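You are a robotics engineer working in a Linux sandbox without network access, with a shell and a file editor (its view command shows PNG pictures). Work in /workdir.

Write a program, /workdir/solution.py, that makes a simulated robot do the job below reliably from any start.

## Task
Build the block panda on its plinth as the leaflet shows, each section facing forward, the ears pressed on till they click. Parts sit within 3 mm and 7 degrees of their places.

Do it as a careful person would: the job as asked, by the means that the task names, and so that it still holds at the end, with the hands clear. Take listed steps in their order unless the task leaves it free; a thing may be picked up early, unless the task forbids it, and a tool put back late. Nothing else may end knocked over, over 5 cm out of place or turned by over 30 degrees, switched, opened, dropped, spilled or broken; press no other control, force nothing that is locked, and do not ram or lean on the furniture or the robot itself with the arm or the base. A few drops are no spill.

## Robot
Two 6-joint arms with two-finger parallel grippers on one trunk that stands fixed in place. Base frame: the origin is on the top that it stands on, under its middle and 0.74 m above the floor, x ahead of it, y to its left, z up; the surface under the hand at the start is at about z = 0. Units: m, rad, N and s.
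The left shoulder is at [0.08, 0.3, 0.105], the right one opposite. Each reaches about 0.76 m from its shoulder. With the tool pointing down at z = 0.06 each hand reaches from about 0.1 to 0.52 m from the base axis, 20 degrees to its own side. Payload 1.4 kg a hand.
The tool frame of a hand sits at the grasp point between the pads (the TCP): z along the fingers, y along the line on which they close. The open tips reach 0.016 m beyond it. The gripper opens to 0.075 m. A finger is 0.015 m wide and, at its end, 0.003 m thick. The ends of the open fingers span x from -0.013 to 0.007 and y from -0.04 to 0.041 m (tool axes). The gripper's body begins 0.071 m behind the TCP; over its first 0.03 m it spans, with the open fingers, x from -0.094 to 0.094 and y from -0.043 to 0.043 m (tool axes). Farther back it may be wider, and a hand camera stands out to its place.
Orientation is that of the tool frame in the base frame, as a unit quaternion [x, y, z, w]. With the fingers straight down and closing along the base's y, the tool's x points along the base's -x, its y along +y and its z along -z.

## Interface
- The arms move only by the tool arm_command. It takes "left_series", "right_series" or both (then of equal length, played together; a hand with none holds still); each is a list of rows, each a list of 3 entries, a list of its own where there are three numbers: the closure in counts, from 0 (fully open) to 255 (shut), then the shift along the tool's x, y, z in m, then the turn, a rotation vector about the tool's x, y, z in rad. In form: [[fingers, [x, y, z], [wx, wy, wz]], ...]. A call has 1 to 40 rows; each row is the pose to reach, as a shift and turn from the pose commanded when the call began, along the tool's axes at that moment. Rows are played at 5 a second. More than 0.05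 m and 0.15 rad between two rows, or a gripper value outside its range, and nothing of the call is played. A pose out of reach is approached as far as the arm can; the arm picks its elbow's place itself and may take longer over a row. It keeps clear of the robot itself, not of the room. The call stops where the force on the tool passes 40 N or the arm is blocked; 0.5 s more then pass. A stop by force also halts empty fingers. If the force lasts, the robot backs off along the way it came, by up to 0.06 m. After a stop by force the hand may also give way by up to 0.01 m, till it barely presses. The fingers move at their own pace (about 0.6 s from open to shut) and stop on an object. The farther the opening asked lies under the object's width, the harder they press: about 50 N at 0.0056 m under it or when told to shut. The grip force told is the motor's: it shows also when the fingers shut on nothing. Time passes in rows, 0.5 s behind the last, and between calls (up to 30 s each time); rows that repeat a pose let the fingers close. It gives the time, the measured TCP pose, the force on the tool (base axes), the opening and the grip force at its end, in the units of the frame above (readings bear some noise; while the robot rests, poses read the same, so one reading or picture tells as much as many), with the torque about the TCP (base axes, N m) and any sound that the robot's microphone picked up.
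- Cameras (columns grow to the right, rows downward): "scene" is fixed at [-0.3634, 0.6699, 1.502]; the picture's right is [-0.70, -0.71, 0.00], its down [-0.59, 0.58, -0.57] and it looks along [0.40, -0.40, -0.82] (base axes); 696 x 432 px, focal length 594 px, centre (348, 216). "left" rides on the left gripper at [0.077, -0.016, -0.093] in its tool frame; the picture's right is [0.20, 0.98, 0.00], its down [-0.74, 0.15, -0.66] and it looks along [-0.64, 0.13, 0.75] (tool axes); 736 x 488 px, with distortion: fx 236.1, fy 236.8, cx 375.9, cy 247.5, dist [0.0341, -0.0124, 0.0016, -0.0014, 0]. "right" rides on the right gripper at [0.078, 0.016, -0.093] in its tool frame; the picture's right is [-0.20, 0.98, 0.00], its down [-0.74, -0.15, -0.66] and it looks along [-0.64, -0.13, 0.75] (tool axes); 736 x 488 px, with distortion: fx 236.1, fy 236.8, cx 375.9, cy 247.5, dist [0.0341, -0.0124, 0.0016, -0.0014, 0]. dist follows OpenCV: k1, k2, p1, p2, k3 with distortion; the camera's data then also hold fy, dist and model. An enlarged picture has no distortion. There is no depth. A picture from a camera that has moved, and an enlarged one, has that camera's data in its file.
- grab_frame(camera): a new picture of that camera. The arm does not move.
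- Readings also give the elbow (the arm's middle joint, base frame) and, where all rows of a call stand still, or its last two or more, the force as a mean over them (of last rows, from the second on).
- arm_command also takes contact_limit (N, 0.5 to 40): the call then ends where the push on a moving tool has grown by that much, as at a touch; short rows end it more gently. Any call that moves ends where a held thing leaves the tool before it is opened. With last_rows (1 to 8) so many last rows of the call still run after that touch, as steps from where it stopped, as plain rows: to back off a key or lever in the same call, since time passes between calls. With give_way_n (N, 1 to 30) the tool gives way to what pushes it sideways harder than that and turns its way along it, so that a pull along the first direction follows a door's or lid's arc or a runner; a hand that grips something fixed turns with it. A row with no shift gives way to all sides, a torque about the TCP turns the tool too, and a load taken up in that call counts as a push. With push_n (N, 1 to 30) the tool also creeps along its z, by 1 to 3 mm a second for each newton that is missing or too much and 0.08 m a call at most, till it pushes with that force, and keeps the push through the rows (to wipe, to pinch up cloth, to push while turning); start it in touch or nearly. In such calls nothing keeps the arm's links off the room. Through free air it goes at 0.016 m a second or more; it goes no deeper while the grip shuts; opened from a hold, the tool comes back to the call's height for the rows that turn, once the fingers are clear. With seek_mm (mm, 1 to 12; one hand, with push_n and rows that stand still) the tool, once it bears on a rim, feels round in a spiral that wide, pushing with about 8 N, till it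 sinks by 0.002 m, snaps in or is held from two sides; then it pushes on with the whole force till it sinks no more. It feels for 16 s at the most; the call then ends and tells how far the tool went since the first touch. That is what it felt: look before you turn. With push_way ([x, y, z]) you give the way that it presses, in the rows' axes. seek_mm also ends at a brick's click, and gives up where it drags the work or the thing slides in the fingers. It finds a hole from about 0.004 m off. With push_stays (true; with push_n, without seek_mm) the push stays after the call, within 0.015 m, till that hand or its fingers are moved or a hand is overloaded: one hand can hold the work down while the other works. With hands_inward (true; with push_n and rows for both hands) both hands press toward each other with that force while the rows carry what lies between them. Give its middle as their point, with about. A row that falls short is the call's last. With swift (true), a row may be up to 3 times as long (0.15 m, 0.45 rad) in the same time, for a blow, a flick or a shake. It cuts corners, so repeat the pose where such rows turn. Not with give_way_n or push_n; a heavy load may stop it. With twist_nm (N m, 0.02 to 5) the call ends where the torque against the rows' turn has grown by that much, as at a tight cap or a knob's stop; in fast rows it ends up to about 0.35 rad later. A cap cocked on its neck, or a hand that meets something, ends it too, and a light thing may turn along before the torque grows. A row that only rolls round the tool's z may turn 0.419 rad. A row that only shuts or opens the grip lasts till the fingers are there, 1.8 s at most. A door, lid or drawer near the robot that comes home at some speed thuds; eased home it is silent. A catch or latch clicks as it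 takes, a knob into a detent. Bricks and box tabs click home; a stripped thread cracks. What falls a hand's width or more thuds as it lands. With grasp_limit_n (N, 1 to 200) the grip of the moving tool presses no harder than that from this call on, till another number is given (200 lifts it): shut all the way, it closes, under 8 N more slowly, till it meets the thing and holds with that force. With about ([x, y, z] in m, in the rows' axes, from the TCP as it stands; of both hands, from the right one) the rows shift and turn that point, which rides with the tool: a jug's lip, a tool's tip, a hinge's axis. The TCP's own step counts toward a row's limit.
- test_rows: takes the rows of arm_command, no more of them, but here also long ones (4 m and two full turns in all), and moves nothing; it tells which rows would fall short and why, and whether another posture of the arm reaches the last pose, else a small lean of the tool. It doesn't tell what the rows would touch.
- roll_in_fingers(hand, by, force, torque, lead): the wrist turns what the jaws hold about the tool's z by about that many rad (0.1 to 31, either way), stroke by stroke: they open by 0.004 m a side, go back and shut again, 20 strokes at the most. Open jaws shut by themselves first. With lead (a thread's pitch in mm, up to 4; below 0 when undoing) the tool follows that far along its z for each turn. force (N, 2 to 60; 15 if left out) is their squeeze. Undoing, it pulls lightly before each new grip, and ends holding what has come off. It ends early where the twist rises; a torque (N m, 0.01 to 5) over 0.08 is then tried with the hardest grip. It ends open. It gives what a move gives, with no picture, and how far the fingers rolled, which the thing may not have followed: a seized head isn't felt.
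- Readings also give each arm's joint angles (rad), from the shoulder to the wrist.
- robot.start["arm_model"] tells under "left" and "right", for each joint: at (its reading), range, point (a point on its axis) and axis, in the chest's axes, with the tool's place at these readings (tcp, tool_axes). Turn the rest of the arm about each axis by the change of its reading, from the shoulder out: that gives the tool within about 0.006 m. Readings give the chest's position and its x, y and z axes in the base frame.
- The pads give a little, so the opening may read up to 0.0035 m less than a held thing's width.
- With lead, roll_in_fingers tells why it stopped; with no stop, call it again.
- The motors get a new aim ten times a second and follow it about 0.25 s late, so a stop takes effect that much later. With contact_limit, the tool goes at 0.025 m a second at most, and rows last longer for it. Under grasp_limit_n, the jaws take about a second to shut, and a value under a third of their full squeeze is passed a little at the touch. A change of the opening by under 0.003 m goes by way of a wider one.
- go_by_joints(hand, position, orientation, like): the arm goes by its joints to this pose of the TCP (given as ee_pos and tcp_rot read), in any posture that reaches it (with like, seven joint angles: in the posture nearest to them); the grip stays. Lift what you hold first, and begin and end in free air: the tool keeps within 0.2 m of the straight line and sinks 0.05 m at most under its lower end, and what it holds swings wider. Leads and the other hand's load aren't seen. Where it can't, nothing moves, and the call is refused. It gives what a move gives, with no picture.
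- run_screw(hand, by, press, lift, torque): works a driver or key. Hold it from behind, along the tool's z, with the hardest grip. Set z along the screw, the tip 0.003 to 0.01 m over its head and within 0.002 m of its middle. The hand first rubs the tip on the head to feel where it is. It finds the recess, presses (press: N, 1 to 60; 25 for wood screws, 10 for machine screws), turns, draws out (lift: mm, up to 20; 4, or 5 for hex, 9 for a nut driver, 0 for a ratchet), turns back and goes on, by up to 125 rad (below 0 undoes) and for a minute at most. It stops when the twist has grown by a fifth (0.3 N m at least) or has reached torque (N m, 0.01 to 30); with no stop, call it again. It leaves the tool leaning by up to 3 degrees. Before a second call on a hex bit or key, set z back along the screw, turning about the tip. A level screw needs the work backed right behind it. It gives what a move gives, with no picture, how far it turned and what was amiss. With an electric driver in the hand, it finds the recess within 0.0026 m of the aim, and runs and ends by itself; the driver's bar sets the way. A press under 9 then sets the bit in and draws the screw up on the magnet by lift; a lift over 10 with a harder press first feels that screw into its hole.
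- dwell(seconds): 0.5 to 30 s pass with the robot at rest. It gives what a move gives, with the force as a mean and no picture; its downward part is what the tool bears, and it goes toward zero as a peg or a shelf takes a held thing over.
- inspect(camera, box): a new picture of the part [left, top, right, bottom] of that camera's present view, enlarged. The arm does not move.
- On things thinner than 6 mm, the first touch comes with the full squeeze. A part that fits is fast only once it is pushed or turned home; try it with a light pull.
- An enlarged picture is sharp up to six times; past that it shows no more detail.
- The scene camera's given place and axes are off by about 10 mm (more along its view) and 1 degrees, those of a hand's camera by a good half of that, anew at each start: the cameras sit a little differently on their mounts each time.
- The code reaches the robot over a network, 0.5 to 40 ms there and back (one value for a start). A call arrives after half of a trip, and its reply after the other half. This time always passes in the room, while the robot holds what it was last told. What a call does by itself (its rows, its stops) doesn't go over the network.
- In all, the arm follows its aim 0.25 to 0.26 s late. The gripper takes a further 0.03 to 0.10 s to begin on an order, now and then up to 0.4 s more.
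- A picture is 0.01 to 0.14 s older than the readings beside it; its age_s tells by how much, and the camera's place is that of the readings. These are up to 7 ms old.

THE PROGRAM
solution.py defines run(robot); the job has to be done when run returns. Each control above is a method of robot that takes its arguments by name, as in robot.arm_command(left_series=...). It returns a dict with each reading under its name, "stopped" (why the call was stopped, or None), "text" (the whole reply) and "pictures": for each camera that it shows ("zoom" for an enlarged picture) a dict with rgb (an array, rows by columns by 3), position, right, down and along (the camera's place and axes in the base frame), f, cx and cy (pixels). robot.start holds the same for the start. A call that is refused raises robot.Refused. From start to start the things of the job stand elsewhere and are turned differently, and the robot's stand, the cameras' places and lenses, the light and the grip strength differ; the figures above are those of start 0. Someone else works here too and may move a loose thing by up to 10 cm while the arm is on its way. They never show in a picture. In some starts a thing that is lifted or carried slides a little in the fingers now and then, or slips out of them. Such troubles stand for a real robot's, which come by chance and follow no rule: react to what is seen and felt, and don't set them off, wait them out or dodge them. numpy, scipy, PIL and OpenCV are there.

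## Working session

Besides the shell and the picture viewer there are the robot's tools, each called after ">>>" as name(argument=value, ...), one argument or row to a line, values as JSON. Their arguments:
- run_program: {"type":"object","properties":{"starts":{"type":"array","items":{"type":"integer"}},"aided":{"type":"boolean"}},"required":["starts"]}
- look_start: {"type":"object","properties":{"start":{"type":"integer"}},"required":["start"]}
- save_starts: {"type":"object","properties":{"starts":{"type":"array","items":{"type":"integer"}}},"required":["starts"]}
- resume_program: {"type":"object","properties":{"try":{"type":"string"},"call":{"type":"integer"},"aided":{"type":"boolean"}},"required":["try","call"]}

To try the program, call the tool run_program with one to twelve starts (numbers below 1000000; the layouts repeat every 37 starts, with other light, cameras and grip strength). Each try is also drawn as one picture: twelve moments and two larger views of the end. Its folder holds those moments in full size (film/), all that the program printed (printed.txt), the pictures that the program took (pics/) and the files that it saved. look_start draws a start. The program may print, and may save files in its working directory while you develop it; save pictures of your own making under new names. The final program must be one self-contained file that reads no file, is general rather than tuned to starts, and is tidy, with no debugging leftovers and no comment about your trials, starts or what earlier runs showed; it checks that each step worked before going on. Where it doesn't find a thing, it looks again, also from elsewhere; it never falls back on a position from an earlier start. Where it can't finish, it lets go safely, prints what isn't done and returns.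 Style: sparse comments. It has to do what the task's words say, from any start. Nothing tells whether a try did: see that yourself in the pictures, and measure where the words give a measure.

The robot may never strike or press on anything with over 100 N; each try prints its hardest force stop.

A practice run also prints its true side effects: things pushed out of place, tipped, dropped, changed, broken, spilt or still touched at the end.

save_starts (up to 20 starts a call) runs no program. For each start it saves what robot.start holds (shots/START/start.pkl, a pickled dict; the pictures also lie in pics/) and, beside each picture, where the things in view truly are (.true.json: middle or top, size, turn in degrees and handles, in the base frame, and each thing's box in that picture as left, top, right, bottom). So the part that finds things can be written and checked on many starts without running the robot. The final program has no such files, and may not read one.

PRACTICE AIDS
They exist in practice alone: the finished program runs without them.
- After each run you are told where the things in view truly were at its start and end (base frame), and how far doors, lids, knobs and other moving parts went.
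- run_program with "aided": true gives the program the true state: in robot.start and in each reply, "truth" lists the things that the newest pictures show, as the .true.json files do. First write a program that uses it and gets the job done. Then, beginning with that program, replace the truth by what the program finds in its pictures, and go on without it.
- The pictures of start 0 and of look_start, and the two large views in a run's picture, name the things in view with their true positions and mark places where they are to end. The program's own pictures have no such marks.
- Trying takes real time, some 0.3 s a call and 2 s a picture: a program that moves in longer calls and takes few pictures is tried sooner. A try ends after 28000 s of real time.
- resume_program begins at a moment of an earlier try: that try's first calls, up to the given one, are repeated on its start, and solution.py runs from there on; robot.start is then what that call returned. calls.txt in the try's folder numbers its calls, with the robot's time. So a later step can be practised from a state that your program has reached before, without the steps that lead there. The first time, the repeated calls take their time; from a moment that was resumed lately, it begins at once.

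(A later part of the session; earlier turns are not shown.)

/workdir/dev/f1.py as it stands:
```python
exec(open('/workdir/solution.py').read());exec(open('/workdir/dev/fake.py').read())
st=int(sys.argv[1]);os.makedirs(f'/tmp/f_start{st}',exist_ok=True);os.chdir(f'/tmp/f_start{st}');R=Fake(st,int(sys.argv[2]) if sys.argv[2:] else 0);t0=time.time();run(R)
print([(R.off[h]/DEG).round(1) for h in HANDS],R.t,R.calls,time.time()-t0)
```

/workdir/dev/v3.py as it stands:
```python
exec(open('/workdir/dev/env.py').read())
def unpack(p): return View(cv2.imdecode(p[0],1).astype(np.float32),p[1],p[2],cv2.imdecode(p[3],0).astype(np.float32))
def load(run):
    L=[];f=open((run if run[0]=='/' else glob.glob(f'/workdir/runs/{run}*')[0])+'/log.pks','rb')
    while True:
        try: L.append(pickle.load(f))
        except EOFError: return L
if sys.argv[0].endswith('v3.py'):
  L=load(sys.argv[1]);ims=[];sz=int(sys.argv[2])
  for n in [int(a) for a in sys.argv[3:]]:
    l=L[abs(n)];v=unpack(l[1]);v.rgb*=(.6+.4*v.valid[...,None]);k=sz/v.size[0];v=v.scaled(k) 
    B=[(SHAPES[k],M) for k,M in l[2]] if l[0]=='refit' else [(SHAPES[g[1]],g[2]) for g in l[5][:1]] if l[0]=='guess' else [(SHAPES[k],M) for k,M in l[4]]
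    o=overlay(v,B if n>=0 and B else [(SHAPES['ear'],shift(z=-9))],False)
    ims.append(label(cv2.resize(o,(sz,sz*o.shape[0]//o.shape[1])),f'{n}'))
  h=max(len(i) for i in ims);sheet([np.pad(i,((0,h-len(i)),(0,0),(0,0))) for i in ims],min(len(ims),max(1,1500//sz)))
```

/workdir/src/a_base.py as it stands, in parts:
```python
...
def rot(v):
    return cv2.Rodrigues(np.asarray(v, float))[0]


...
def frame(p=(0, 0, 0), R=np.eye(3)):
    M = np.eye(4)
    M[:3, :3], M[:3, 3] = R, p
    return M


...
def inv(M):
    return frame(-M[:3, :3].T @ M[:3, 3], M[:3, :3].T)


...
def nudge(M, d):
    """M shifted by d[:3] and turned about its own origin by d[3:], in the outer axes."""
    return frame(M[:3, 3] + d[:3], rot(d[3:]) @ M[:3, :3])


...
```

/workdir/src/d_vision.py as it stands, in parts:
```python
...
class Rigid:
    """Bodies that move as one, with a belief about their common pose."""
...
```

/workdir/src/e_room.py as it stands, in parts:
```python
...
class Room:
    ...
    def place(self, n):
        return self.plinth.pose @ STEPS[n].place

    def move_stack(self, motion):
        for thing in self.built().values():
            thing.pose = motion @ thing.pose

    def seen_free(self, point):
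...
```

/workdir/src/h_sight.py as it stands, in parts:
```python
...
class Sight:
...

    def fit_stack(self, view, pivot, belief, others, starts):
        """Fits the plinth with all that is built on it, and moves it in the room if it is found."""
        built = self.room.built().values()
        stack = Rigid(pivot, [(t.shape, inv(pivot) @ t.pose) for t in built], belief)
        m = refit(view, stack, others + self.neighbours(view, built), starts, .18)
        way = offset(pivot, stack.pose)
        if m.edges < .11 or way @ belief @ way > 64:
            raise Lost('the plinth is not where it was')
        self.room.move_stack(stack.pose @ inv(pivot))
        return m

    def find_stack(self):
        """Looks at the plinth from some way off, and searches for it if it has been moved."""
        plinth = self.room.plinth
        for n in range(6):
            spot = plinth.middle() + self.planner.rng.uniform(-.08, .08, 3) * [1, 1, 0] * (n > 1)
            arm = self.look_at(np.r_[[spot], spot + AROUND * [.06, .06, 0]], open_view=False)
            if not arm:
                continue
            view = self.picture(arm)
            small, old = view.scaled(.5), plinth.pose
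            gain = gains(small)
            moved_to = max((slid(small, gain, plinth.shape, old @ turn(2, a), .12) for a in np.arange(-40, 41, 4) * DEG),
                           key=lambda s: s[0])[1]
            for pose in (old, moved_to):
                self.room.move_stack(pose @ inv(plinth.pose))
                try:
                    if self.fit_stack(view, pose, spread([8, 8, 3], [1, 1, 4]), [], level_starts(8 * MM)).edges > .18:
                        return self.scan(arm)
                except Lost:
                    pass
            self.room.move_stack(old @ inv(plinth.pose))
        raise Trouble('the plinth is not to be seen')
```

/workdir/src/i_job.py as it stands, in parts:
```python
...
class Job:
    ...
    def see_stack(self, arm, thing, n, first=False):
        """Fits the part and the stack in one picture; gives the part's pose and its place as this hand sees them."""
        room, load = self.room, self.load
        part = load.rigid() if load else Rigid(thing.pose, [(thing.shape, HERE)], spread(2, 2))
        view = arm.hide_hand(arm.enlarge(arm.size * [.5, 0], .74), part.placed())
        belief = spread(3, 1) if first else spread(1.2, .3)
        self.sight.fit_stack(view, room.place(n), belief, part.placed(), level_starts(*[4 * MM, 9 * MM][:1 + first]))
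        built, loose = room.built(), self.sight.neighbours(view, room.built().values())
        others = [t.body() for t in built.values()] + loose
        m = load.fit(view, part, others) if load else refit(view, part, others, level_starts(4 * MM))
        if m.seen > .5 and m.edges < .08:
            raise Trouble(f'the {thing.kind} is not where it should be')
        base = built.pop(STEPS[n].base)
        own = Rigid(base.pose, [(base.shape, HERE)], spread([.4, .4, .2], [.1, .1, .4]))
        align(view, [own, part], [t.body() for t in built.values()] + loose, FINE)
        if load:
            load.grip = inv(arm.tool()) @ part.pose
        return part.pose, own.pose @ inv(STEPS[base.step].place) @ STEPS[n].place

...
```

```bash
cd /workdir; cat > /tmp/sub.py <<'E'
def sub(f,a,b):
    f='/workdir/'+f;s=open(f).read();assert s.count(a)==1,(f,a,s.count(a));open(f,'w').write(s.replace(a,b))
def between(f,a,b,new):
    f='/workdir/'+f;s=open(f).read();i=s.index(a);j=s.index(b,i+1) if b else len(s);open(f,'w').write(s[:i]+new+s[j:])
E
cp /tmp/sub.py dev/sub.py; python - <<'E'
exec(open('/workdir/dev/sub.py').read())
sub('src/a_base.py',"""    return frame(M[:3, 3] + d[:3], rot(d[3:]) @ M[:3, :3])""","""    U, _, V = np.linalg.svd(rot(d[3:]) @ M[:3, :3])
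    return frame(M[:3, 3] + d[:3], U @ V)""")
sub('src/e_room.py',"""    def move_stack(self, motion):
        for thing in self.built().values():
            thing.pose = motion @ thing.pose
""","""    def move_stack(self, pose):
        self.plinth.pose = pose
        for n, thing in self.built().items():
            thing.pose = self.place(n)
""")
f='src/h_sight.py'
sub(f,"""    def fit_stack(self, view, pivot, belief, others, starts):
        \"\"\"Fits the plinth with all that is built on it, and moves it in the room if it is found.\"\"\"
        built = self.room.built().values()
        stack = Rigid(pivot, [(t.shape, inv(pivot) @ t.pose) for t in built], belief)""","""    def fit_stack(self, view, n, belief, others, starts):
        \"\"\"Fits the plinth with all that is built on it, given a belief about the place of step n.\"\"\"
        built, pivot, back = self.room.built().values(), self.room.place(n), inv(STEPS[n].place)
        stack = Rigid(pivot, [(t.shape, back @ STEPS[t.step].place) for t in built], belief)""")
sub(f,"self.room.move_stack(stack.pose @ inv(pivot))","self.room.move_stack(stack.pose @ back)")
sub(f,"self.room.move_stack(pose @ inv(plinth.pose))","self.room.move_stack(pose)")
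sub(f,"self.room.move_stack(old @ inv(plinth.pose))","self.room.move_stack(old)")
sub(f,"self.fit_stack(view, pose, spread","self.fit_stack(view, 0, spread")
sub('src/i_job.py',"fit_stack(view, room.place(n), belief","fit_stack(view, n, belief")
E
(timeout 560 python dev/f1.py 0 > /tmp/o0.txt 2>&1 & timeout 560 python dev/f1.py 1 > /tmp/o1.txt 2>&1; wait); tail -n 12 /tmp/o0.txt /tmp/o1.txt | cut -c1-220
```

```text
==> /tmp/o0.txt <==
n 16 max err [1.2 0.9 0.8 0.2 0.1 0.2] bad [] mat [0.344 0.004] leaf [0.524 0.004]
survey views 18 real 49
The panda is built.
real 149 calls 393
[array([ 0.3, -0.3,  1.3,  0.2, -1.1,  0.7]), array([ 2.6,  1.9, -1.4, -2.5, -1.2,  0.1])] 471.39999999998594 393 149.23411583900452

==> /tmp/o1.txt <==
n 16 max err [1.2 1.2 1.8 0.2 0.2 0.2] bad [] mat [ 0.347 -0.145] leaf [ 0.537 -0.145]
survey views 17 real 49
The panda is built.
real 148 calls 372
[array([ 0.3, -0.3,  1.3,  0.2, -1.1,  0.7]), array([ 2.6,  1.9, -1.4, -2.5, -1.2,  0.1])] 439.1999999999873 372 148.20457410812378
```

>>> run_program(
  starts=[0,1],
)

```text
start 0: the program ran to its end; ended at 631 s after 444 calls; force stops 0; side effects: none; picture: runs/015_start0/film.png
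truly, at the start (base frame, m): weighted plinth middle [0.354, 0.019, 0.022], turned 14.0 degrees; hip section middle [0.101, 0.097, 0.017], turned -96.0 degrees; belly section middle [0.345, -0.139, 0.029], turned -12.0 degrees; panda arm middle [0.267, 0.282, 0.036], turned 93.0 degrees; panda leg middle [0.565, 0.295, 0.014], turned -108.0 degrees; panda foot middle [0.244, 0.171, 0.021], turned 111.0 degrees; panda arm middle [0.535, -0.269, 0.027], turned 33.0 degrees; panda leg middle [0.277, -0.214, 0.023], turned -73.0 degrees; panda foot middle [0.165, -0.28, 0.012], turned -6.0 degrees; shoulder section middle [0.424, 0.271, 0.026], turned 83.0 degrees; panda scarf middle [0.251, -0.345, 0.023], turned 21.0 degrees; snout section middle [0.35, 0.32, 0.026], turned -90.0 degrees; eye section middle [0.443, -0.246, 0.026], turned -173.0 degrees; head top middle [0.345, -0.31, 0.023], turned -90.0 degrees; panda ear middle [0.168, 0.201, 0.012], turned -175.0 degrees; panda ear middle [0.417, -0.35, 0.021], turned 179.0 degrees
truly, at the end (base frame, m): weighted plinth middle [0.354, 0.019, 0.022], turned 14.0 degrees; hip section middle [0.346, 0.054, 0.042], turned 14.0 degrees; belly section middle [0.347, 0.05, 0.069], turned 14.0 degrees; panda arm middle [0.4, 0.059, 0.052], turned 14.0 degrees; panda leg middle [0.565, 0.295, 0.014], turned -108.0 degrees; panda foot middle [0.244, 0.171, 0.021], turned 111.0 degrees; panda arm middle [0.295, 0.033, 0.052], turned 14.0 degrees; panda leg middle [0.383, -0.144, 0.023], turned -59.0 degrees; panda foot middle [0.165, -0.28, 0.012], turned -6.0 degrees; shoulder section middle [0.424, 0.271, 0.026], turned 83.0 degrees; panda scarf middle [0.251, -0.345, 0.023], turned 21.0 degrees; snout section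 middle [0.35, 0.32, 0.026], turned -90.0 degrees; eye section middle [0.443, -0.246, 0.026], turned -173.0 degrees; head top middle [0.345, -0.31, 0.023], turned -90.0 degrees; panda ear middle [0.168, 0.201, 0.012], turned -175.0 degrees; panda ear middle [0.417, -0.35, 0.021], turned 179.0 degrees
n 16 max err [3.  3.7 2.1 0.7 0.6 1.7] bad [('plinth', 'plinth', [0.35, 0.02, 0.02], [-5.0, 5.0, -1.0, 0.0, 0.0, 1.0]), ('arm', 'arm', [0.54, -0.26, 0.03], [1.0, 6.0, -0.0, -1.0, -0.0, 1.0]), ('foot', 'foot', [0.23, 0.17, 0.02], [-9.0, 2.0, 0.0, -0.0, 0.0, 1.0]), ('eyes', 'eyes', [0.44, -0.24, 0.02], [0.0, 6.0, 0.0, -0.0, 0.0, 2.0]), ('ear', 'ear', [0.16, 0.2, 0.01], [-10.0, 0.0, 0.0, 0.0, 0.0, 1.0]), ('leg', 'leg', [0.55, 0.3, 0.01], [-14.0, 8.0, -1.0, 0.0, 1.0, 1.0]), ('snout', 'snout', [0.33, 0.33, 0.02], [-15.0, 7.0, -1.0, 0.0, 1.0, 1.0]), ('shoulder', 'shoulder', [0.41, 0.28, 0.02], [-14.0, 10.0, -1.0, 1.0, 0.0, 1.0]), ('arm', 'arm', [0.25, 0.29, 0.04], [-14.0, 3.0, -0.0, -0.0, 1.0, 1.0]), ('hip', 'hip', [0.09, 0.09, 0.01], [-7.0, -3.0, 0.0, -0.0, 0.0, 1.0]), ('foot', 'foot', [0.17, -0.28, 0.02], [4.0, -4.0, 6.0, -0.0, 0.0, 2.0])] mat [0.342 0.009] leaf [0.527 0.014]
survey views 18 real 220
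Step 4: the arm does not sit in its place.
Step 4: the arm does not sit in its place.
Step 6: the leg has slid too far in the fingers.
Step 6: the leg has slid too far in the fingers.
Step 6: the leg has slid too far in the fingers.
Not done: the leg could not be put on.
real 1049 calls 444

start 1: the program ran to its end; ended at 1684 s after 1128 calls; force stops 0; side effects: none; picture: runs/015_start1/film.png
truly, at the start (base frame, m): weighted plinth middle [0.396, -0.127, 0.023], turned 9.0 degrees; hip section middle [0.312, 0.35, 0.017], turned -146.0 degrees; belly section middle [0.44, -0.27, 0.029], turned -90.0 degrees; panda arm middle [0.354, 0.074, 0.036], turned 101.0 degrees; panda leg middle [0.228, -0.03, 0.023], turned -10.0 degrees; panda foot middle [0.084, 0.092, 0.012], turned 13.0 degrees; panda arm middle [0.244, -0.451, 0.036], turned -46.0 degrees; panda leg middle [0.237, -0.116, 0.023], turned -28.0 degrees; panda foot middle [0.288, -0.246, 0.021], turned 150.0 degrees; shoulder section middle [0.395, 0.225, 0.026], turned 87.0 degrees; panda scarf middle [0.125, -0.195, 0.014], turned 63.0 degrees; snout section middle [0.471, 0.047, 0.026], turned -89.0 degrees; eye section middle [0.433, -0.384, 0.026], turned -100.0 degrees; head top middle [0.251, -0.359, 0.023], turned 112.0 degrees; panda ear middle [0.149, 0.023, 0.012], turned 155.0 degrees; panda ear middle [0.164, -0.088, 0.012], turned 141.0 degrees
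truly, at the end (base frame, m): weighted plinth middle [0.397, -0.126, 0.023], turned 8.0 degrees; hip section middle [0.392, -0.09, 0.042], turned -171.0 degrees; belly section middle [0.393, -0.094, 0.069], turned 11.0 degrees; panda arm middle [0.447, -0.09, 0.053], turned 9.0 degrees; panda leg middle [0.423, -0.145, 0.04], turned 9.0 degrees; panda foot middle [0.38, -0.167, 0.056], turned 9.0 degrees; panda arm middle [0.339, -0.106, 0.052], turned 9.0 degrees; panda leg middle [0.377, -0.151, 0.039], turned 9.0 degrees; panda foot middle [0.426, -0.161, 0.056], turned 8.0 degrees; shoulder section middle [0.392, -0.034, 0.029], turned -172.0 degrees; panda scarf middle [0.389, -0.013, 0.033], turned 9.0 degrees; snout section middle [0.293, -0.032, 0.046], turned 42.0 degrees; eye section middle [0.292, -0.029, 0.022], turned 42.0 degrees; head top middle [0.323, 0.078, 0.023], turned 89.0 degrees; panda ear middle [0.318, 0.046, 0.039], turned 89.0 degrees; panda ear middle [0.164, -0.088, 0.012], turned 141.0 degrees
carf', [0.13, -0.19, 0.01], [6.0, 0.0, -0.0, 0.0, 0.0, -1.0]), ('leg', 'leg', [0.24, -0.03, 0.02], [7.0, 0.0, 0.0, 0.0, 0.0, -0.0]), ('ear', 'ear', [0.17, -0.09, 0.01], [7.0, -0.0, 1.0, -0.0, 0.0, -1.0]), ('leg', 'leg', [0.24, -0.12, 0.02], [7.0, -1.0, -0.0, -0.0, 0.0, -1.0]), ('arm', 'arm', [0.36, 0.07, 0.04], [10.0, -2.0, -0.0, 0.0, 0.0, -1.0]), ('hip', 'hip', [0.32, 0.35, 0.01], [12.0, -3.0, -1.0, 0.0, 0.0, -1.0]), ('shoulder', 'shoulder', [0.41, 0.22, 0.02], [12.0, -3.0, 0.0, -0.0, -0.0, -1.0]), ('snout', 'snout', [0.48, 0.04, 0.01], [8.0, -3.0, -7.0, -0.0, 0.0, -1.0]), ('ear', 'ear', [0.16, 0.03, 0.01], [8.0, 2.0, -0.0, 0.0, 0.0, -1.0]), ('foot', 'foot', [0.09, 0.1, 0.01], [10.0, 4.0, 1.0, 0.0, -0.0, -1.0])] mat [ 0.353 -0.1  ] leaf [ 0.548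 -0.105]
survey views 19 real 228
Step 4: the arm does not sit in its place.
Step 4: the arm does not sit in its place.
Step 4: the arm does not sit in its place.
Step 4: the arm does not sit in its place.
Step 4: the arm does not sit in its place.
Step 4: the arm does not sit in its place.
Step 4: the arm does not sit in its place.
Step 4: the arm has slid too far in the fingers.
Step 4: the arm does not sit in its place.
Step 4: the arm does not sit in its place.
Step 4: the arm does not sit in its place.
Step 6: the leg does not sit in its place.
Step 6: the leg does not go onto its pegs.
Step 6: the leg does not sit in its place.
Step 6: the leg is not where it was.
Step 6: the leg does not lie in the fingers as it should.
Step 6: the leg does not sit in its place.
Step 6: the leg does not go onto its pegs.
Step 6: the leg does not sit in its place.
Step 6: the leg does not go onto its pegs.
Step 10: the shoulder is not where it was.
Step 10: the shoulder is not where it was.
Step 10: the shoulder is not where it was.
Step 11: the fingers do not get round the scarf.
Step 12: the snout does not lie in the fingers as it should.
Step 15: the plinth is not where it was.
Step 15: the plinth is not where it was.
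Step 15: the right hand was stopped.
Step 15: the ear is not where it was.
Step 15: the ear is not where it was.
Step 15: the ear is not where it was.
Step 15: the ear is not where it was.
Step 15: the ear is not where it was.
Step 15: the ear is not where it was.
Step 15: the ear is not where it was.
Step 15: the ear is not where it was.
Step 15: the ear is not where it was.
Step 15: the ear is not where it was.
Step 15: the ear is not where it was.
Not done: the ear is not where it was.
real 3018 calls 1128
```

```bash
cd /workdir; sed -n '/PLAN.*arm/,$p' runs/015_start0/detail.txt | cut -c1-165 | head -75
```

```text
PLAN 0.4s ('arm', 'right', True, 0, 32, 'tilt', 24, 24)
  play r 17  err [-0.3 -0.8  2.2 -0.4 -0.2  0. ] F [-0. -0.  1.] gap 40.7  
travel 3.3s right [ 0.53 -0.26  0.09] [-0.3 -0.8  2.2 -0.4 -0.2  0. ]
  refit 88 0.1s arm [1.05 0.96 0.47] [ 0.4  0.4 -0.   0.7 -0.3 -0.6]
  play r 2 {'contact_limit': 20} err [-0.1  0.4  0.1 -0.1  0.   0.1] F [-2. -0. -1.] gap 40.7  
  play r 7 {'contact_limit': 14} err [-0.8  1.4 -0.5 -0.1  0.   0.2] F [ 4. -2.  2.] gap 40.7  
  play r 3  err [ 0.1 -1.  -0.6  0.3  0.  -0.4] F [ 1. -0.  2.] gap 31.5  
  play r 4  err [ 0.8  0.7 -1.3 -0.1  0.2 -0. ] F [-5. -1. -2.] gap 31.5  
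  refit 89 0.4s arm [0.98 0.99 0.55] [ 0.2  0.5 -0.3 -0.2  0.4  0.1]
 grip [-0.12 -1.32 -0.35 -0.14  0.27  0.15]
  play r 22  err [-0.4 -0.8  2.3  0.4  0.1  0.4] F [ 1. -1. -0.] gap 31.5  
travel 9.5s right [ 0.43 -0.15  0.08] [-0.4 -0.8  2.3  0.4  0.1  0.4]
  play r 3 {'contact_limit': 20} err [-0.8  0.7  0.2 -0.2 -0.  -0.3] F [-2. -2. -1.] gap 31.5  
  play r 5 {'contact_limit': 8} err [ 0.8  0.6  5.  -0.2 -0.2 -0.2] F [-3. -0. -0.] gap 31.5 STOP stopped in row 5 (right hand): the force on the tool changed by as 
  play r 3  err [0. 0. 0. 0. 0. 0.] F [-1. -1.  0.] gap 42.5  
  play r 5  err [-0.3  0.7 -0.6 -0.1  0.2  0.1] F [ 1. -0. -1.] gap 42.5  
  refit 90 0.4s arm [1.05 0.94 0.46] [-0.7  1.7  1.2 -0.2  0.1  0.3]
STATE call 128 built 3 t 154 202
PLAN 0.5s ('arm', 'right', True, 0, 32, 'tilt', 24, 24)
  play r 3  err [ 1.8 -0.6 -0.  -0.   0.  -0.4] F [ 2.  2. -0.] gap 41.0  
travel 1.2s right [ 0.43 -0.15  0.09] [ 1.8 -0.6 -0.  -0.   0.  -0.4]
  refit 92 0.4s arm [1.05 0.94 0.4 ] [ 0.   0.1  0.8 -0.1 -0.1 -0.9]
  play r 2 {'contact_limit': 20} err [-1.4 -0.2 -0.1  0.2 -0.   0.1] F [-3. -2. -2.] gap 41.0  
  play r 7 {'contact_limit': 14} err [ 1.   0.1  1.8  0.3 -0.2 -0. ] F [-1. -1.  1.] gap 41.0  
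  play r 2 {'contact_limit': 14} err [-0.1  0.9 -0.9 -0.1  0.2  0.1] F [1. 0. 1.] gap 41.0  
  play r 3  err [-0.   0.4 -0.2 -0.2 -0.2  0. ] F [2. 1. 1.] gap 31.3  
  play r 4  err [-1.9 -1.4 -0.4 -0.1  0.1  0. ] F [ 0. -1. -1.] gap 31.3  
  refit 93 0.1s arm [0.97 0.97 0.44] [-1.1 -1.  -1.3  0.2  2.9 -1.6]
 grip [-0.79 -1.78  0.7   3.04  1.42  0.87]
  play r 21  err [ 1.  -1.4 -1.4 -0.1  0.  -0.2] F [0. 1. 1.] gap 31.3  
travel 7.5s right [0.27 0.04 0.09] [ 1.  -1.4 -1.4 -0.1  0.  -0.2]
  refit 94 0.3s plinth [0.73 0.96 0.31] [-0.8 -0.4  0.1  0.4 -0.4 -0. ]
  refit 95 0.3s arm [0.97 0.98 0.4 ] [-0.4 -0.1 -0.  -0.   0.1  0. ]
 see 2.0s arm [-8.8 -1.3 22.5 -0.4  0.4 -0.1] own [ 0.3 -0.   0.  -0. ]
  play r 3 {'contact_limit': 20} err [ 0.1 -0.3  0.9 -0.1 -0.1 -0. ] F [-1.  0.  0.] gap 31.3  
  refit 96 0.3s plinth [0.76 0.95 0.29] [ 0.2  0.1  1.2  0.  -0.  -0.1]
  refit 97 0.3s arm [0.97 0.98 0.37] [-0.3 -0.1  0.1 -0.   0.1  0. ]
 see 1.9s arm [-0.4 -0.4 12.1 -0.1 -0.1  0.1] own [ 0.4 -0.   0.2 -0.1]
  play r 7 {'contact_limit': 12} err [-0.5  0.1  4.8  0.2  0.   0.2] F [-0.  1.  3.] gap 31.3 STOP stopped in row 7 (right hand): the force on the tool changed by as
  refit 98 0.3s plinth [0.75 0.95 0.32] [-0.3 -0.  -0.1  0.1  0.   0.1]
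  refit 99 0.3s arm [0.97 0.98 0.41] [-0.6 -0.1  0.3  0.  -0.1  0. ]
 see 2.1s arm [-0.5  0.4  2.2  0.2 -0.1  0. ] own [ 0.2 -0.   0.2 -0. ]
  play r 3  err [-0.3 -0.6 -1.1 -0.1  0.1  0. ] F [-0. -1.  1.] gap 41.4  
  play r 5  err [-0.2 -0.3 -1.4 -0.   0.   0. ] F [ 1.  0. -2.] gap 41.4  
  refit 100 0.3s plinth [0.8  0.97 0.32] [-0.6  0.3  0.4  0.1  0.   0.1]
  refit 101 0.3s arm [1.04 0.97 0.47] [-1.7  0.4  1.5  0.4 -0.6  1.2]
 see 1.9s arm [-1.5  0.9  3.4  0.1 -0.9  1.9] own [ 0.2 -0.1  0.   0. ]
TROUBLE the arm does not sit in its place
  play r 8  err [ 0.9  0.1  0.6  0.   0.1 -0.4] F [2. 4. 2.] gap 75.1  
travel 2.4s right [0.27 0.02 0.16] [ 0.9  0.1  0.6  0.   0.1 -0.4]
  refit 102 0.3s plinth [0.85 0.97 0.28] [ 0.3 -0.9 -0.9 -0.1  0.8  0.4]
STATE call 149 built 3 t 154 230
PLAN 0.6s ('arm', 'left', True, 0, 32, 'tilt', 19, 18)
  play r 18  err [ 1.8  0.6 -1.8  0.1 -0.   0.3] F [-1. -1.  2.] gap 75.1  
travel 3.4s right [ 0.22 -0.43  0.25] [ 1.8  0.6 -1.8  0.1 -0.   0.3]
  play l 15  err [ 0.2  0.6 -2.  -0.   0.1 -0. ] F [-2.  4. -2.] gap 40.7  
travel 6.1s left [0.28 0.04 0.11] [ 0.2  0.6 -2.  -0.   0.1 -0. ]
 guess 105 0.3s  [ 0.49 -0.22] [('eyes', -15935, [0.07, 0.79, 0.09])]
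 guess 106 2.2s tipped [ 0.49 -0.22] [('eyes', -15277, [0.21, 0.72, 0.06]), ('snout', -15907, [0.18, 0.66, 0.05])]
  refit 107 0.5s arm [1.05 0.96 0.43] [-0.9  1.4 -3.2 -0.   0.8  1. ]
  play l 2 {'contact_limit': 20} err [-0.8  1.   0.2  0.3 -0.2 -0. ] F [ 1. -0.  0.] gap 40.7  
  play l 7 {'contact_limit': 14} err [ 0.5 -1.   1.9 -0.   0.1 -0. ] F [-0. -0.  1.] gap 40.7  
  play l 2 {'contact_limit': 14} err [-0.2 -0.1  0.   0.   0.1 -0. ] F [ 1. -2.  1.] gap 40.7  
  play l 3  err [-0.7  0.4 -0.5 -0.2 -0.2 -0.1] F [ 1. -2.  1.] gap 31.7  
  play l 4  err [-0.3 -0.7  0.5 -0.  -0.  -0. ] F [-0.  1. -2.] gap 31.7  
  refit 108 0.1s arm [0.96 0.96 0.32] [ 1.1 -1.1 -0.7 -3.2  1.1 -2.2]
 grip [-0.93 -1.6   0.52  3.56  1.27  1.31]
  play l 3  err [ 0.7 -1.1  0.3 -0.1 -0.  -0.1] F [-1.  2. -1.] gap 31.7  
travel 1.8s left [0.27 0.03 0.1 ] [ 0.7 -1.1  0.3 -0.1 -0.  -0.1]
  refit 109 0.3s plinth [0.77 0.98 0.26] [-1.4  0.6 -1.6  0.5 -0.8 -0.1]
  refit 110 0.2s arm [0.96 0.98 0.36] [ 0.   0.  -0.2 -0.   0.1  0. ]
 see 1.7s arm [-7.3 -2.3 25.6 -0.4  0.9 -0.1] own [-0.6 -0.1  0.1  0.1]
  play l 3 {'contact_limit': 20} err [ 0.1  0.9  0.6 -0.1  0.4  0.5] F [-0. -0.  0.] gap 31.7  
  refit 111 0.3s plinth [0.79 0.96 0.26] [ 0.2  1.2 -0.1  0.  -0.   0.2]
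  refit 112 0.3s arm [0.96 0.98 0.36] [-0.1 -0.  -0.1 -0.  -0.   0. ]
```

```bash
cd /workdir; python dev/v3.py 015_start0 736 99 101 -101 93; grep -E "^ see|PLAN|TROUBLE|grip|ADMIT|FORGET" runs/015_start0/detail.txt | sed -n '/PLAN.*arm.*left/,$p' | cut -c1-130 | head -70
```

```text
PLAN 0.6s ('arm', 'left', True, 0, 32, 'tilt', 19, 18)
 grip [-0.93 -1.6   0.52  3.56  1.27  1.31]
 see 1.7s arm [-7.3 -2.3 25.6 -0.4  0.9 -0.1] own [-0.6 -0.1  0.1  0.1]
 see 1.8s arm [-1.1 -0.1 13.  -0.1  0.3  0.2] own [0.1 0.  0.2 0.2]
 see 1.9s arm [-0.4  0.5  2.  -0.  -0.2 -0.3] own [ 0.  -0.1  0.1  0. ]
 see 1.9s arm [-1.1  0.6  2.7  0.2 -0.4  1.7] own [0.2 0.1 0.1 0.1]
TROUBLE the arm does not sit in its place
PLAN 0.6s ('arm', 'left', True, 0, 32, 'tilt', 25, 23)
 grip [-0.79 -0.43  1.15  0.26  0.81  0.24]
 see 2.1s arm [-9.9  2.  23.7 -0.1  1.3  0.2] own [0.  0.  0.2 0.1]
 see 1.8s arm [-0.2  0.6 12.   0.4  0.4 -0.2] own [ 0.1 -0.1  0.2  0.1]
 see 1.8s arm [-0.2  0.4  2.1 -0.2 -2.1 -0.3] own [ 0.1 -0.   0.2  0.1]
 see 1.8s arm [-0.5  0.6  2.4  0.1 -0.5  0.2] own [0.1 0.  0.2 0. ]
PLAN 0.2s ('arm', 'left', True, 0, 32, 'tilt', 0, 0)
 grip [-0.81 -0.43  0.42  0.1  -0.78  0.36]
 see 3.0s arm [11.5 -1.1 29.1  0.1 -0.4  0.6] own [-0.3 -0.2 -0.1  0. ]
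 see 1.9s arm [ 0.7  1.3 11.   0.2  0.2  0.1] own [-0.2 -0.3 -0.2 -0.1]
 see 1.7s arm [-0.4 -0.3 12.3 -0.  -0.1 -0. ] own [-0.2 -0.2 -0.  -0.1]
 see 1.8s arm [-1.  -0.4  0.  -0.3  0.2  0.1] own [-0.2 -0.3 -0.2 -0.1]
 see 1.8s arm [-0.5 -1.1 -0.  -1.2  0.1 -0.5] own [-0.2 -0.1 -0.1  0.1]
PLAN 0.2s ('leg', 'right', True, 0, 32, 'tilt', 17, 19)
 grip [-0.44 -1.43  0.6   0.23 -0.15  0.07]
PLAN 0.2s ('leg', 'right', True, 0, 32, 'tilt', 17, 19)
 grip [-3.76 -1.73  2.49  1.11 -2.26  0.68]
PLAN 0.2s ('leg', 'right', True, 0, 32, 'tilt', 17, 19)
 grip [-0.17 -1.31  0.51 -0.01 -0.17 -0.26]
PLAN 0.2s ('leg', 'right', True, 0, 32, 'tilt', 17, 19)
 grip [-0.02 -1.5   1.53  0.64 -0.53  0.43]
PLAN 0.2s ('leg', 'right', True, 0, 32, 'tilt', 17, 19)
 grip [ 0.98 -1.03  0.2  -0.38 -0.02  0.02]
 see 4.9s leg [-6.  -9.3 23.2  0.6  0.5 -0.6] own [-0.   0.1  0.2 -0. ]
 see 2.3s leg [ 1.1  1.1 12.5  1.1 -0.2  0.1] own [-0.1  0.1  0.1 -0. ]
TROUBLE the leg has slid too far in the fingers
PLAN 0.2s ('leg', 'right', True, 0, 32, 'tilt', 17, 18)
 grip [-1.64 -1.41 -2.18  0.94 -4.59  1.04]
PLAN 0.2s ('leg', 'right', True, 0, 32, 'tilt', 17, 18)
 grip [ 0.86 -1.27  1.52 -0.18 -0.52  1.4 ]
PLAN 0.1s ('leg', 'right', True, 0, 32, 'tilt', 17, 18)
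 grip [-1.   -1.25  0.38  0.74 -2.07  0.61]
 see 2.0s leg [  0.9 -10.3  26.5  -1.1   0.2   0.2] own [-0.1  0.1  0.1 -0.1]
TROUBLE the leg has slid too far in the fingers
PLAN 0.2s ('leg', 'right', True, 0, 32, 'tilt', 17, 18)
 grip [-1.25 -1.64  0.66  0.55 -1.11  0.69]
PLAN 0.2s ('leg', 'right', True, 0, 32, 'tilt', 18, 18)
 grip [ 1.31 -1.43  0.56  0.44 -0.43 -0.26]
PLAN 0.2s ('leg', 'right', True, 0, 32, 'tilt', 17, 18)
 grip [-2.83 -1.22 -1.03  0.59 -2.56 -0.06]
 see 1.8s leg [ 2.4 -8.8 24.9 -0.8  0.3  0.6] own [-0.   0.   0.1 -0.1]
TROUBLE the leg has slid too far in the fingers
PLAN 0.2s ('leg', 'right', True, 0, 32, 'tilt', 17, 19)
 grip [ 0.48 -1.14  0.66 -0.49 -0.68 -0.23]
PLAN 0.2s ('leg', 'right', True, 0, 32, 'tilt', 18, 19)
 grip [-0.3  -1.52  2.43  0.69 -0.72 -0.05]
PLAN 0.2s ('leg', 'right', True, 0, 32, 'tilt', 17, 19)
 grip [-0.34 -1.57  1.32  0.46 -2.29  1.26]
TROUBLE the leg could not be put on
```

View /workdir/m.png

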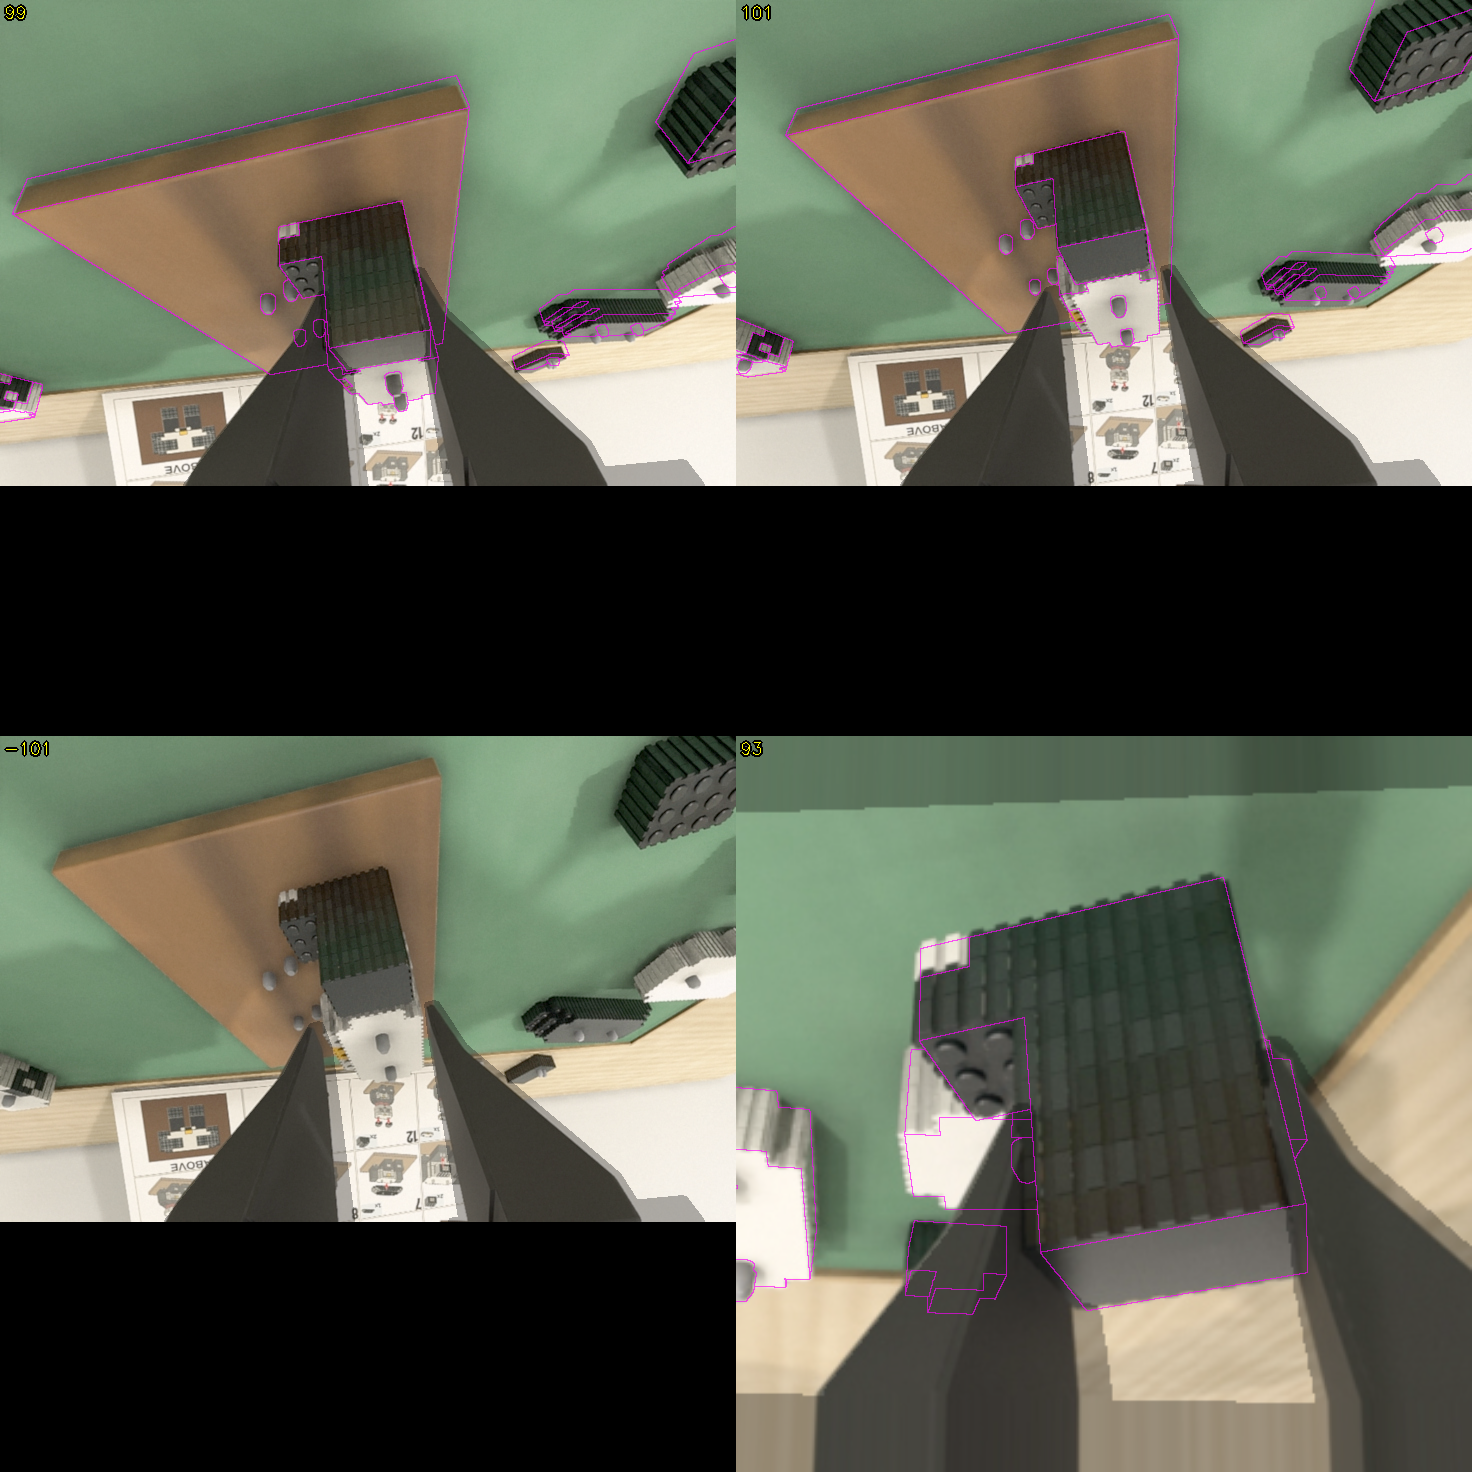

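```bash
cd /workdir; grep -E "^ see|PLAN|TROUBLE|grip|ADMIT|FORGET|TEXT|STOP|refit" runs/015_start1/detail.txt | sed -n '/PLAN.*foot/,$p' | sed -n '/PLAN.*shoulder/,$p' | cut -c1-140 | head -60
```

```text
PLAN 0.1s ('shoulder', 'left', True, 0, 40, 'tilt', 42, 43)
  refit 498 0.9s shoulder [1.04 0.89 0.15] [-2.4 -0.7  0.4  0.4  0.2 -0.4]
FORGET shoulder [0.4065 0.2221 0.0218]
TROUBLE the shoulder is not where it was
ADMIT shoulder [0.406 0.22  0.019] 6880 
PLAN 0.1s ('shoulder', 'left', True, 0, 40, 'tilt', 42, 43)
  refit 503 0.9s shoulder [1.04 0.9  0.17] [-2.6  2.3  2.9  0.6  0.6  0.4]
FORGET shoulder [0.4063 0.22   0.0186]
TROUBLE the shoulder is not where it was
ADMIT shoulder [0.407 0.219 0.018] 7597 
PLAN 0.1s ('shoulder', 'left', True, 0, 40, 'tilt', 43, 43)
  refit 508 1.0s shoulder [1.05 0.88 0.14] [-3.   3.2  3.6  0.9  0.3  0. ]
FORGET shoulder [0.4072 0.2193 0.0183]
TROUBLE the shoulder is not where it was
ADMIT shoulder [0.405 0.217 0.018] 9620 
PLAN 0.1s ('shoulder', 'left', True, 0, 40, 'tilt', 43, 43)
  refit 513 0.8s shoulder [1.05 0.92 0.21] [-1.1  2.9  3.   0.4  0.8  0. ]
  refit 514 0.2s shoulder [1.02 0.94 0.32] [ 0.6  0.5 -0.8  0.6  0.1  0.3]
 grip [-0.65  0.21 -0.22 -0.05  0.22 -0.03]
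  refit 515 2.5s plinth [0.92 0.99 0.47] [ 5.7  3.7  1.8 -0.7  0.2  0.6]
  refit 516 1.3s shoulder [1.02 0.98 0.22] [-0.2  0.  -0.4 -0.   0.5 -0. ]
 see 5.2s shoulder [-8.4 -1.8 24.1  0.7 -0.  -0.6] own [ 0.1  0.2  0.2 -0.1]
  refit 517 0.3s plinth [0.91 0.99 0.47] [-0.8 -0.2  0.5 -0.1 -0.   0. ]
  refit 518 0.3s shoulder [1.02 0.98 0.23] [-0.4 -0.1 -0.3 -0.1  0.5  0. ]
 see 2.0s shoulder [-0.1 -0.1 12.  -0.1  0.1 -0.2] own [0.3 0.2 0.1 0.2]
  refit 519 0.3s plinth [0.89 0.99 0.43] [ 0.1  0.8 -1.1 -0.2  0.4 -0. ]
  refit 520 0.4s shoulder [1.02 0.97 0.24] [ 0.   0.  -0.2 -0.   0.3 -0. ]
 see 2.1s shoulder [-0.3 -0.2  0.6  0.  -0.5 -0. ] own [0.3 0.2 0.1 0.1]
  refit 521 0.3s plinth [0.6  0.99 0.42] [ 0.6  0.1  0.1 -0.1 -0.2 -0. ]
  refit 522 0.3s shoulder [1.05 0.97 0.37] [ 0.6 -0.1 -0.4 -0.1  0.5 -0.1]
 see 2.0s shoulder [-0.5 -0.2  0.4  0.1  0.   0. ] own [0.3 0.1 0.1 0.1]
PLAN 1.9s ('scarf', 'left', False, 0, 40, 'tilt', 24, 24)
  refit 524 0.4s scarf [1.04 1.   0.36] [-1.4 -2.8  1.6 -0.   0.6 -0.4]
TROUBLE the fingers do not get round the scarf
  refit 525 1.7s plinth [0.98 0.97 0.33] [-5.2 -1.2 -0.3  0.3 -0.4 -0.4]
PLAN 1.9s ('scarf', 'left', False, 0, 48, 'tilt', 19, 18)
  refit 528 0.2s scarf [1.04 1.   0.36] [ 2.   0.8 -0.3  0.1 -0.1  0.4]
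  refit 529 0.1s scarf [0.97 1.   0.25] [-0.2  0.3 -0.9  5.1 -1.5  0.1]
 grip [ 0.81  0.24 -0.19 -0.42  5.61  0.12]
  play l 6 {'contact_limit': 8} err [-1.2 -8.4 10.8 -2.1  0.9 -0.3] F [-0. -1.  0.] gap 47.3 STOP stopped in row 5 (left hand): the force on
  refit 530 0.2s scarf [1.04 1.   0.29] [-0.3 -0.5 -5.8  1.4 -0.4  0.4]
PLAN 0.1s ('scarf', 'right', True, 0, 40, 'tilt', 11, 13)
  refit 532 0.4s scarf [1.03 1.   0.43] [-0.   0.6 -0.2  0.4  0.4  0. ]
  refit 533 0.5s scarf [0.96 1.   0.34] [ 0.3 -0.3  0.6  0.  -0.2 -0.5]
 grip [-1.35 -0.25 -0.3  -0.   -0.32  0.11]
  refit 534 0.3s plinth [0.87 0.98 0.34] [ 1.1 -0.4 -1.7 -0.1  0.2  0.1]
  refit 535 0.3s scarf [0.98 1.   0.36] [-0.2 -0.  -0.1 -0.   0.3 -0. ]
 see 2.1s scarf [-1.6 -0.8 25.6  0.1  0.3 -0.2] own [ 0.6 -0.   0.1  0.1]
  refit 536 0.4s plinth [0.87 0.99 0.34] [ 0.7 -0.2  0.1  0.1  0.  -0. ]
  refit 537 0.2s scarf [0.98 1.   0.38] [ 0.   0.  -0.2 -0.   0.2 -0. ]
 see 2.0s scarf [-0.2  0.  12.2 -0.   0.  -0.2] own [ 0.6 -0.   0.2  0.2]
  refit 538 0.3s plinth [0.86 0.99 0.36] [ 0.3 -0.1 -0.6  0.   0.2 -0. ]
  refit 539 0.3s scarf [0.98 1.   0.36] [ 0.2  0.  -0.2 -0.   0.3 -0. ]
 see 2.0s scarf [-0.3 -0.   1.1  0.  -0.4  0.1] own [-0.1 -0.   0.1  0.3]
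  refit 540 0.3s plinth [0.84 0.99 0.39] [-0.3  0.1  0.2 -0.   0.1  0. ]
  refit 541 0.3s scarf [1.04 1.   0.42] [ 0.2 -0.2 -0.7 -0.4  0.4 -0.1]
 see 1.9s scarf [-0.  -0.1  0.3 -0.1  0.2  0.2] own [-0.2 -0.1  0.   0.2]
PLAN 0.2s ('snout', 'left', True, 0, 56, 'tilt', 48, 48)
  refit 545 0.7s snout [1.03 0.99 0.29] [-2.  -4.4  0.9 -1.2  0.8  0.1]
  refit 546 0.9s snout [0.99 0.98 0.11] [ 2.2 -0.5  2.3 -2.7  2.   3.5]
```

```bash
cd /workdir; grep -E "^ see|PLAN|TROUBLE|ADMIT|FORGET|TEXT|STOP" runs/015_start1/detail.txt | sed -n '/PLAN.*leg/,/PLAN.*shoulder/p' | cut -c1-110 | sed 's/own.*//' | head -60
```

```text
PLAN 0.3s ('leg', 'right', True, 0, 32, 'tilt', 19, 18)
 see 4.0s leg [  2.  -14.3  25.4   0.6  -0.8  -0.6] 
 see 2.1s leg [ 0.3  0.5 12.6 -0.3 -0.   0.3] 
 see 3.0s leg [-0.6 -0.2  0.7 -0.6 -0.   0.1] 
 see 1.9s leg [-0.2 -2.5  2.4 -1.5  0.6 -0.1] 
TROUBLE the leg does not sit in its place
PLAN 0.2s ('leg', 'right', True, 0, 32, 'tilt', 16, 17)
 see 1.9s leg [ 1.2 -8.4 27.1  0.6  0.3  0.3] 
 see 2.9s leg [ 0.3 -2.3 13.2  0.3  0.  -0.4] 
 see 2.7s leg [ 0.7 -1.9 13.6 -0.5 -0.5  0. ] 
 see 2.8s leg [ 0.8 -1.5 13.6 -0.4 -0.  -0. ] 
 see 2.0s leg [-1.3 -1.7  8.8 -0.3  0.5  0.3] 
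 see 1.9s leg [-1.  -1.  12.1 -0.5  0.5  0.2] 
  play r 7 {'contact_limit': 12} err [-0.7 -2.5  9.  -0.8 -0.  -0.5] F [-0. -2.  2.] gap 31.5 STOP stopped in 
 see 2.2s leg [-1.3 -3.3  5.  -3.5  0.3 -0.7] 
 see 3.7s leg [-0.   0.9 13.1  0.6  0.   0.1] 
  play r 7 {'contact_limit': 12} err [-0.6 -0.3 14.3  0.6  0.1 -0.2] F [-2. -2.  0.] gap 31.5 STOP stopped in 
 see 3.7s leg [-0.6  1.1 12.2  1.1  0.1 -0.2] 
 see 2.8s leg [-0.4  1.3 12.7  1.   0.1 -0.1] 
  play r 7 {'contact_limit': 12} err [-1.   0.5 15.1  0.9  0.3 -0.1] F [1. 0. 2.] gap 31.5 STOP stopped in row
 see 2.9s leg [-0.5  1.6 12.4  1.   0.2 -0.1] 
 see 2.0s leg [-0.1  1.2 12.7 -0.   0.3  0.2] 
  play r 7 {'contact_limit': 12} err [-0.4  0.  15.9  0.1  0.4 -0. ] F [-5. -1.  0.] gap 31.5 STOP stopped in 
 see 2.8s leg [-0.3  1.2 12.6  0.1  0.3  0.2] 
TROUBLE the leg does not go onto its pegs
  play r 5 {'contact_limit': 8} err [-0.8  0.   7.7 -0.1  0.2 -0.2] F [-2. -0.  0.] gap 31.5 STOP stopped in r
PLAN 0.3s ('leg', 'right', True, 0, 32, 'tilt', 18, 17)
 see 4.1s leg [  3.  -12.2  23.7   0.1  -0.4   0.4] 
 see 2.7s leg [ 0.8 -0.9 12.5  0.3 -0.4  0. ] 
 see 3.0s leg [-1.2  0.   0.2 -0.3  0.2  0.1] 
 see 2.0s leg [-0.8 -2.1  2.  -1.5  0.6  0. ] 
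TROUBLE the leg does not sit in its place
PLAN 0.2s ('leg', 'right', True, 0, 32, 'tilt', 22, 23)
FORGET leg [ 0.384  -0.1568  0.0412]
TROUBLE the leg is not where it was
ADMIT leg [ 0.384 -0.153  0.036] 86 
FORGET leg [ 0.3845 -0.1531  0.0356]
ADMIT leg [ 0.384 -0.158  0.035] 2843 
PLAN 0.2s ('leg', 'right', True, 0, 32, 'tilt', 18, 17)
TROUBLE the leg does not lie in the fingers as it should
  play r 5 {'contact_limit': 8} err [-0.7 -0.  12.5  0.2 -0.3  0.2] F [0. 1. 1.] gap 31.5 STOP stopped in row 
PLAN 0.3s ('leg', 'right', True, 0, 32, 'tilt', 16, 18)
 see 2.1s leg [  0.5 -10.8  25.7   0.    0.1   0.1] 
 see 2.8s leg [ 0.8 -1.1 13.1  0.4 -0.   0. ] 
 see 2.0s leg [-0.4 -0.6  1.1 -0.6  0.1 -0.2] 
 see 2.1s leg [-0.2 -2.4  2.3 -1.8  0.6 -0.3] 
TROUBLE the leg does not sit in its place
PLAN 0.3s ('leg', 'right', True, 0, 32, 'tilt', 16, 17)
 see 1.9s leg [-1.1 -9.3 26.8  0.4 -0.3 -0. ] 
 see 2.6s leg [ 0.2 -0.1 13.4  0.6 -0.2  0.2] 
  play r 7 {'contact_limit': 12} err [-0.3 -2.1  8.6 -0.   0.1  0.2] F [-3. -2.  0.] gap 31.5 STOP stopped in 
 see 2.0s leg [-0.8 -2.7  5.  -2.2  0.2  0.2] 
 see 3.6s leg [-0.  -0.5 12.8  0.4 -0.2 -0. ] 
  play r 7 {'contact_limit': 12} err [-0.3 -0.6 15.8  0.8 -0.3 -0.3] F [-0. -0.  0.] gap 31.5 STOP stopped in 
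 see 3.6s leg [-0.7  1.1 13.2  1.  -0.1 -0.5] 
 see 2.7s leg [-0.4  1.3 13.   0.4  0.4 -0. ] 
  play r 7 {'contact_limit': 12} err [-0.7  1.3 17.   0.1  0.2  0.2] F [4. 0. 3.] gap 31.5 STOP stopped in row
 see 1.9s leg [-1.2  1.1 13.1  0.2  0.5  0.1] 
 see 2.7s leg [-1.1  1.3 12.8 -0.2  0.2  0.2] 
 see 2.8s leg [-0.7  1.3 12.6 -0.   0.1  0.1] 
```

```bash
cd /workdir; python dev/v3.py 015_start1 490 498 -498 522 541 546 $(grep -B1 "see .* leg" runs/015_start1/detail.txt | grep refit | awk '{print $2}' | sed -n '3p;4p;11p;12p')
```

```text
(no output)
```

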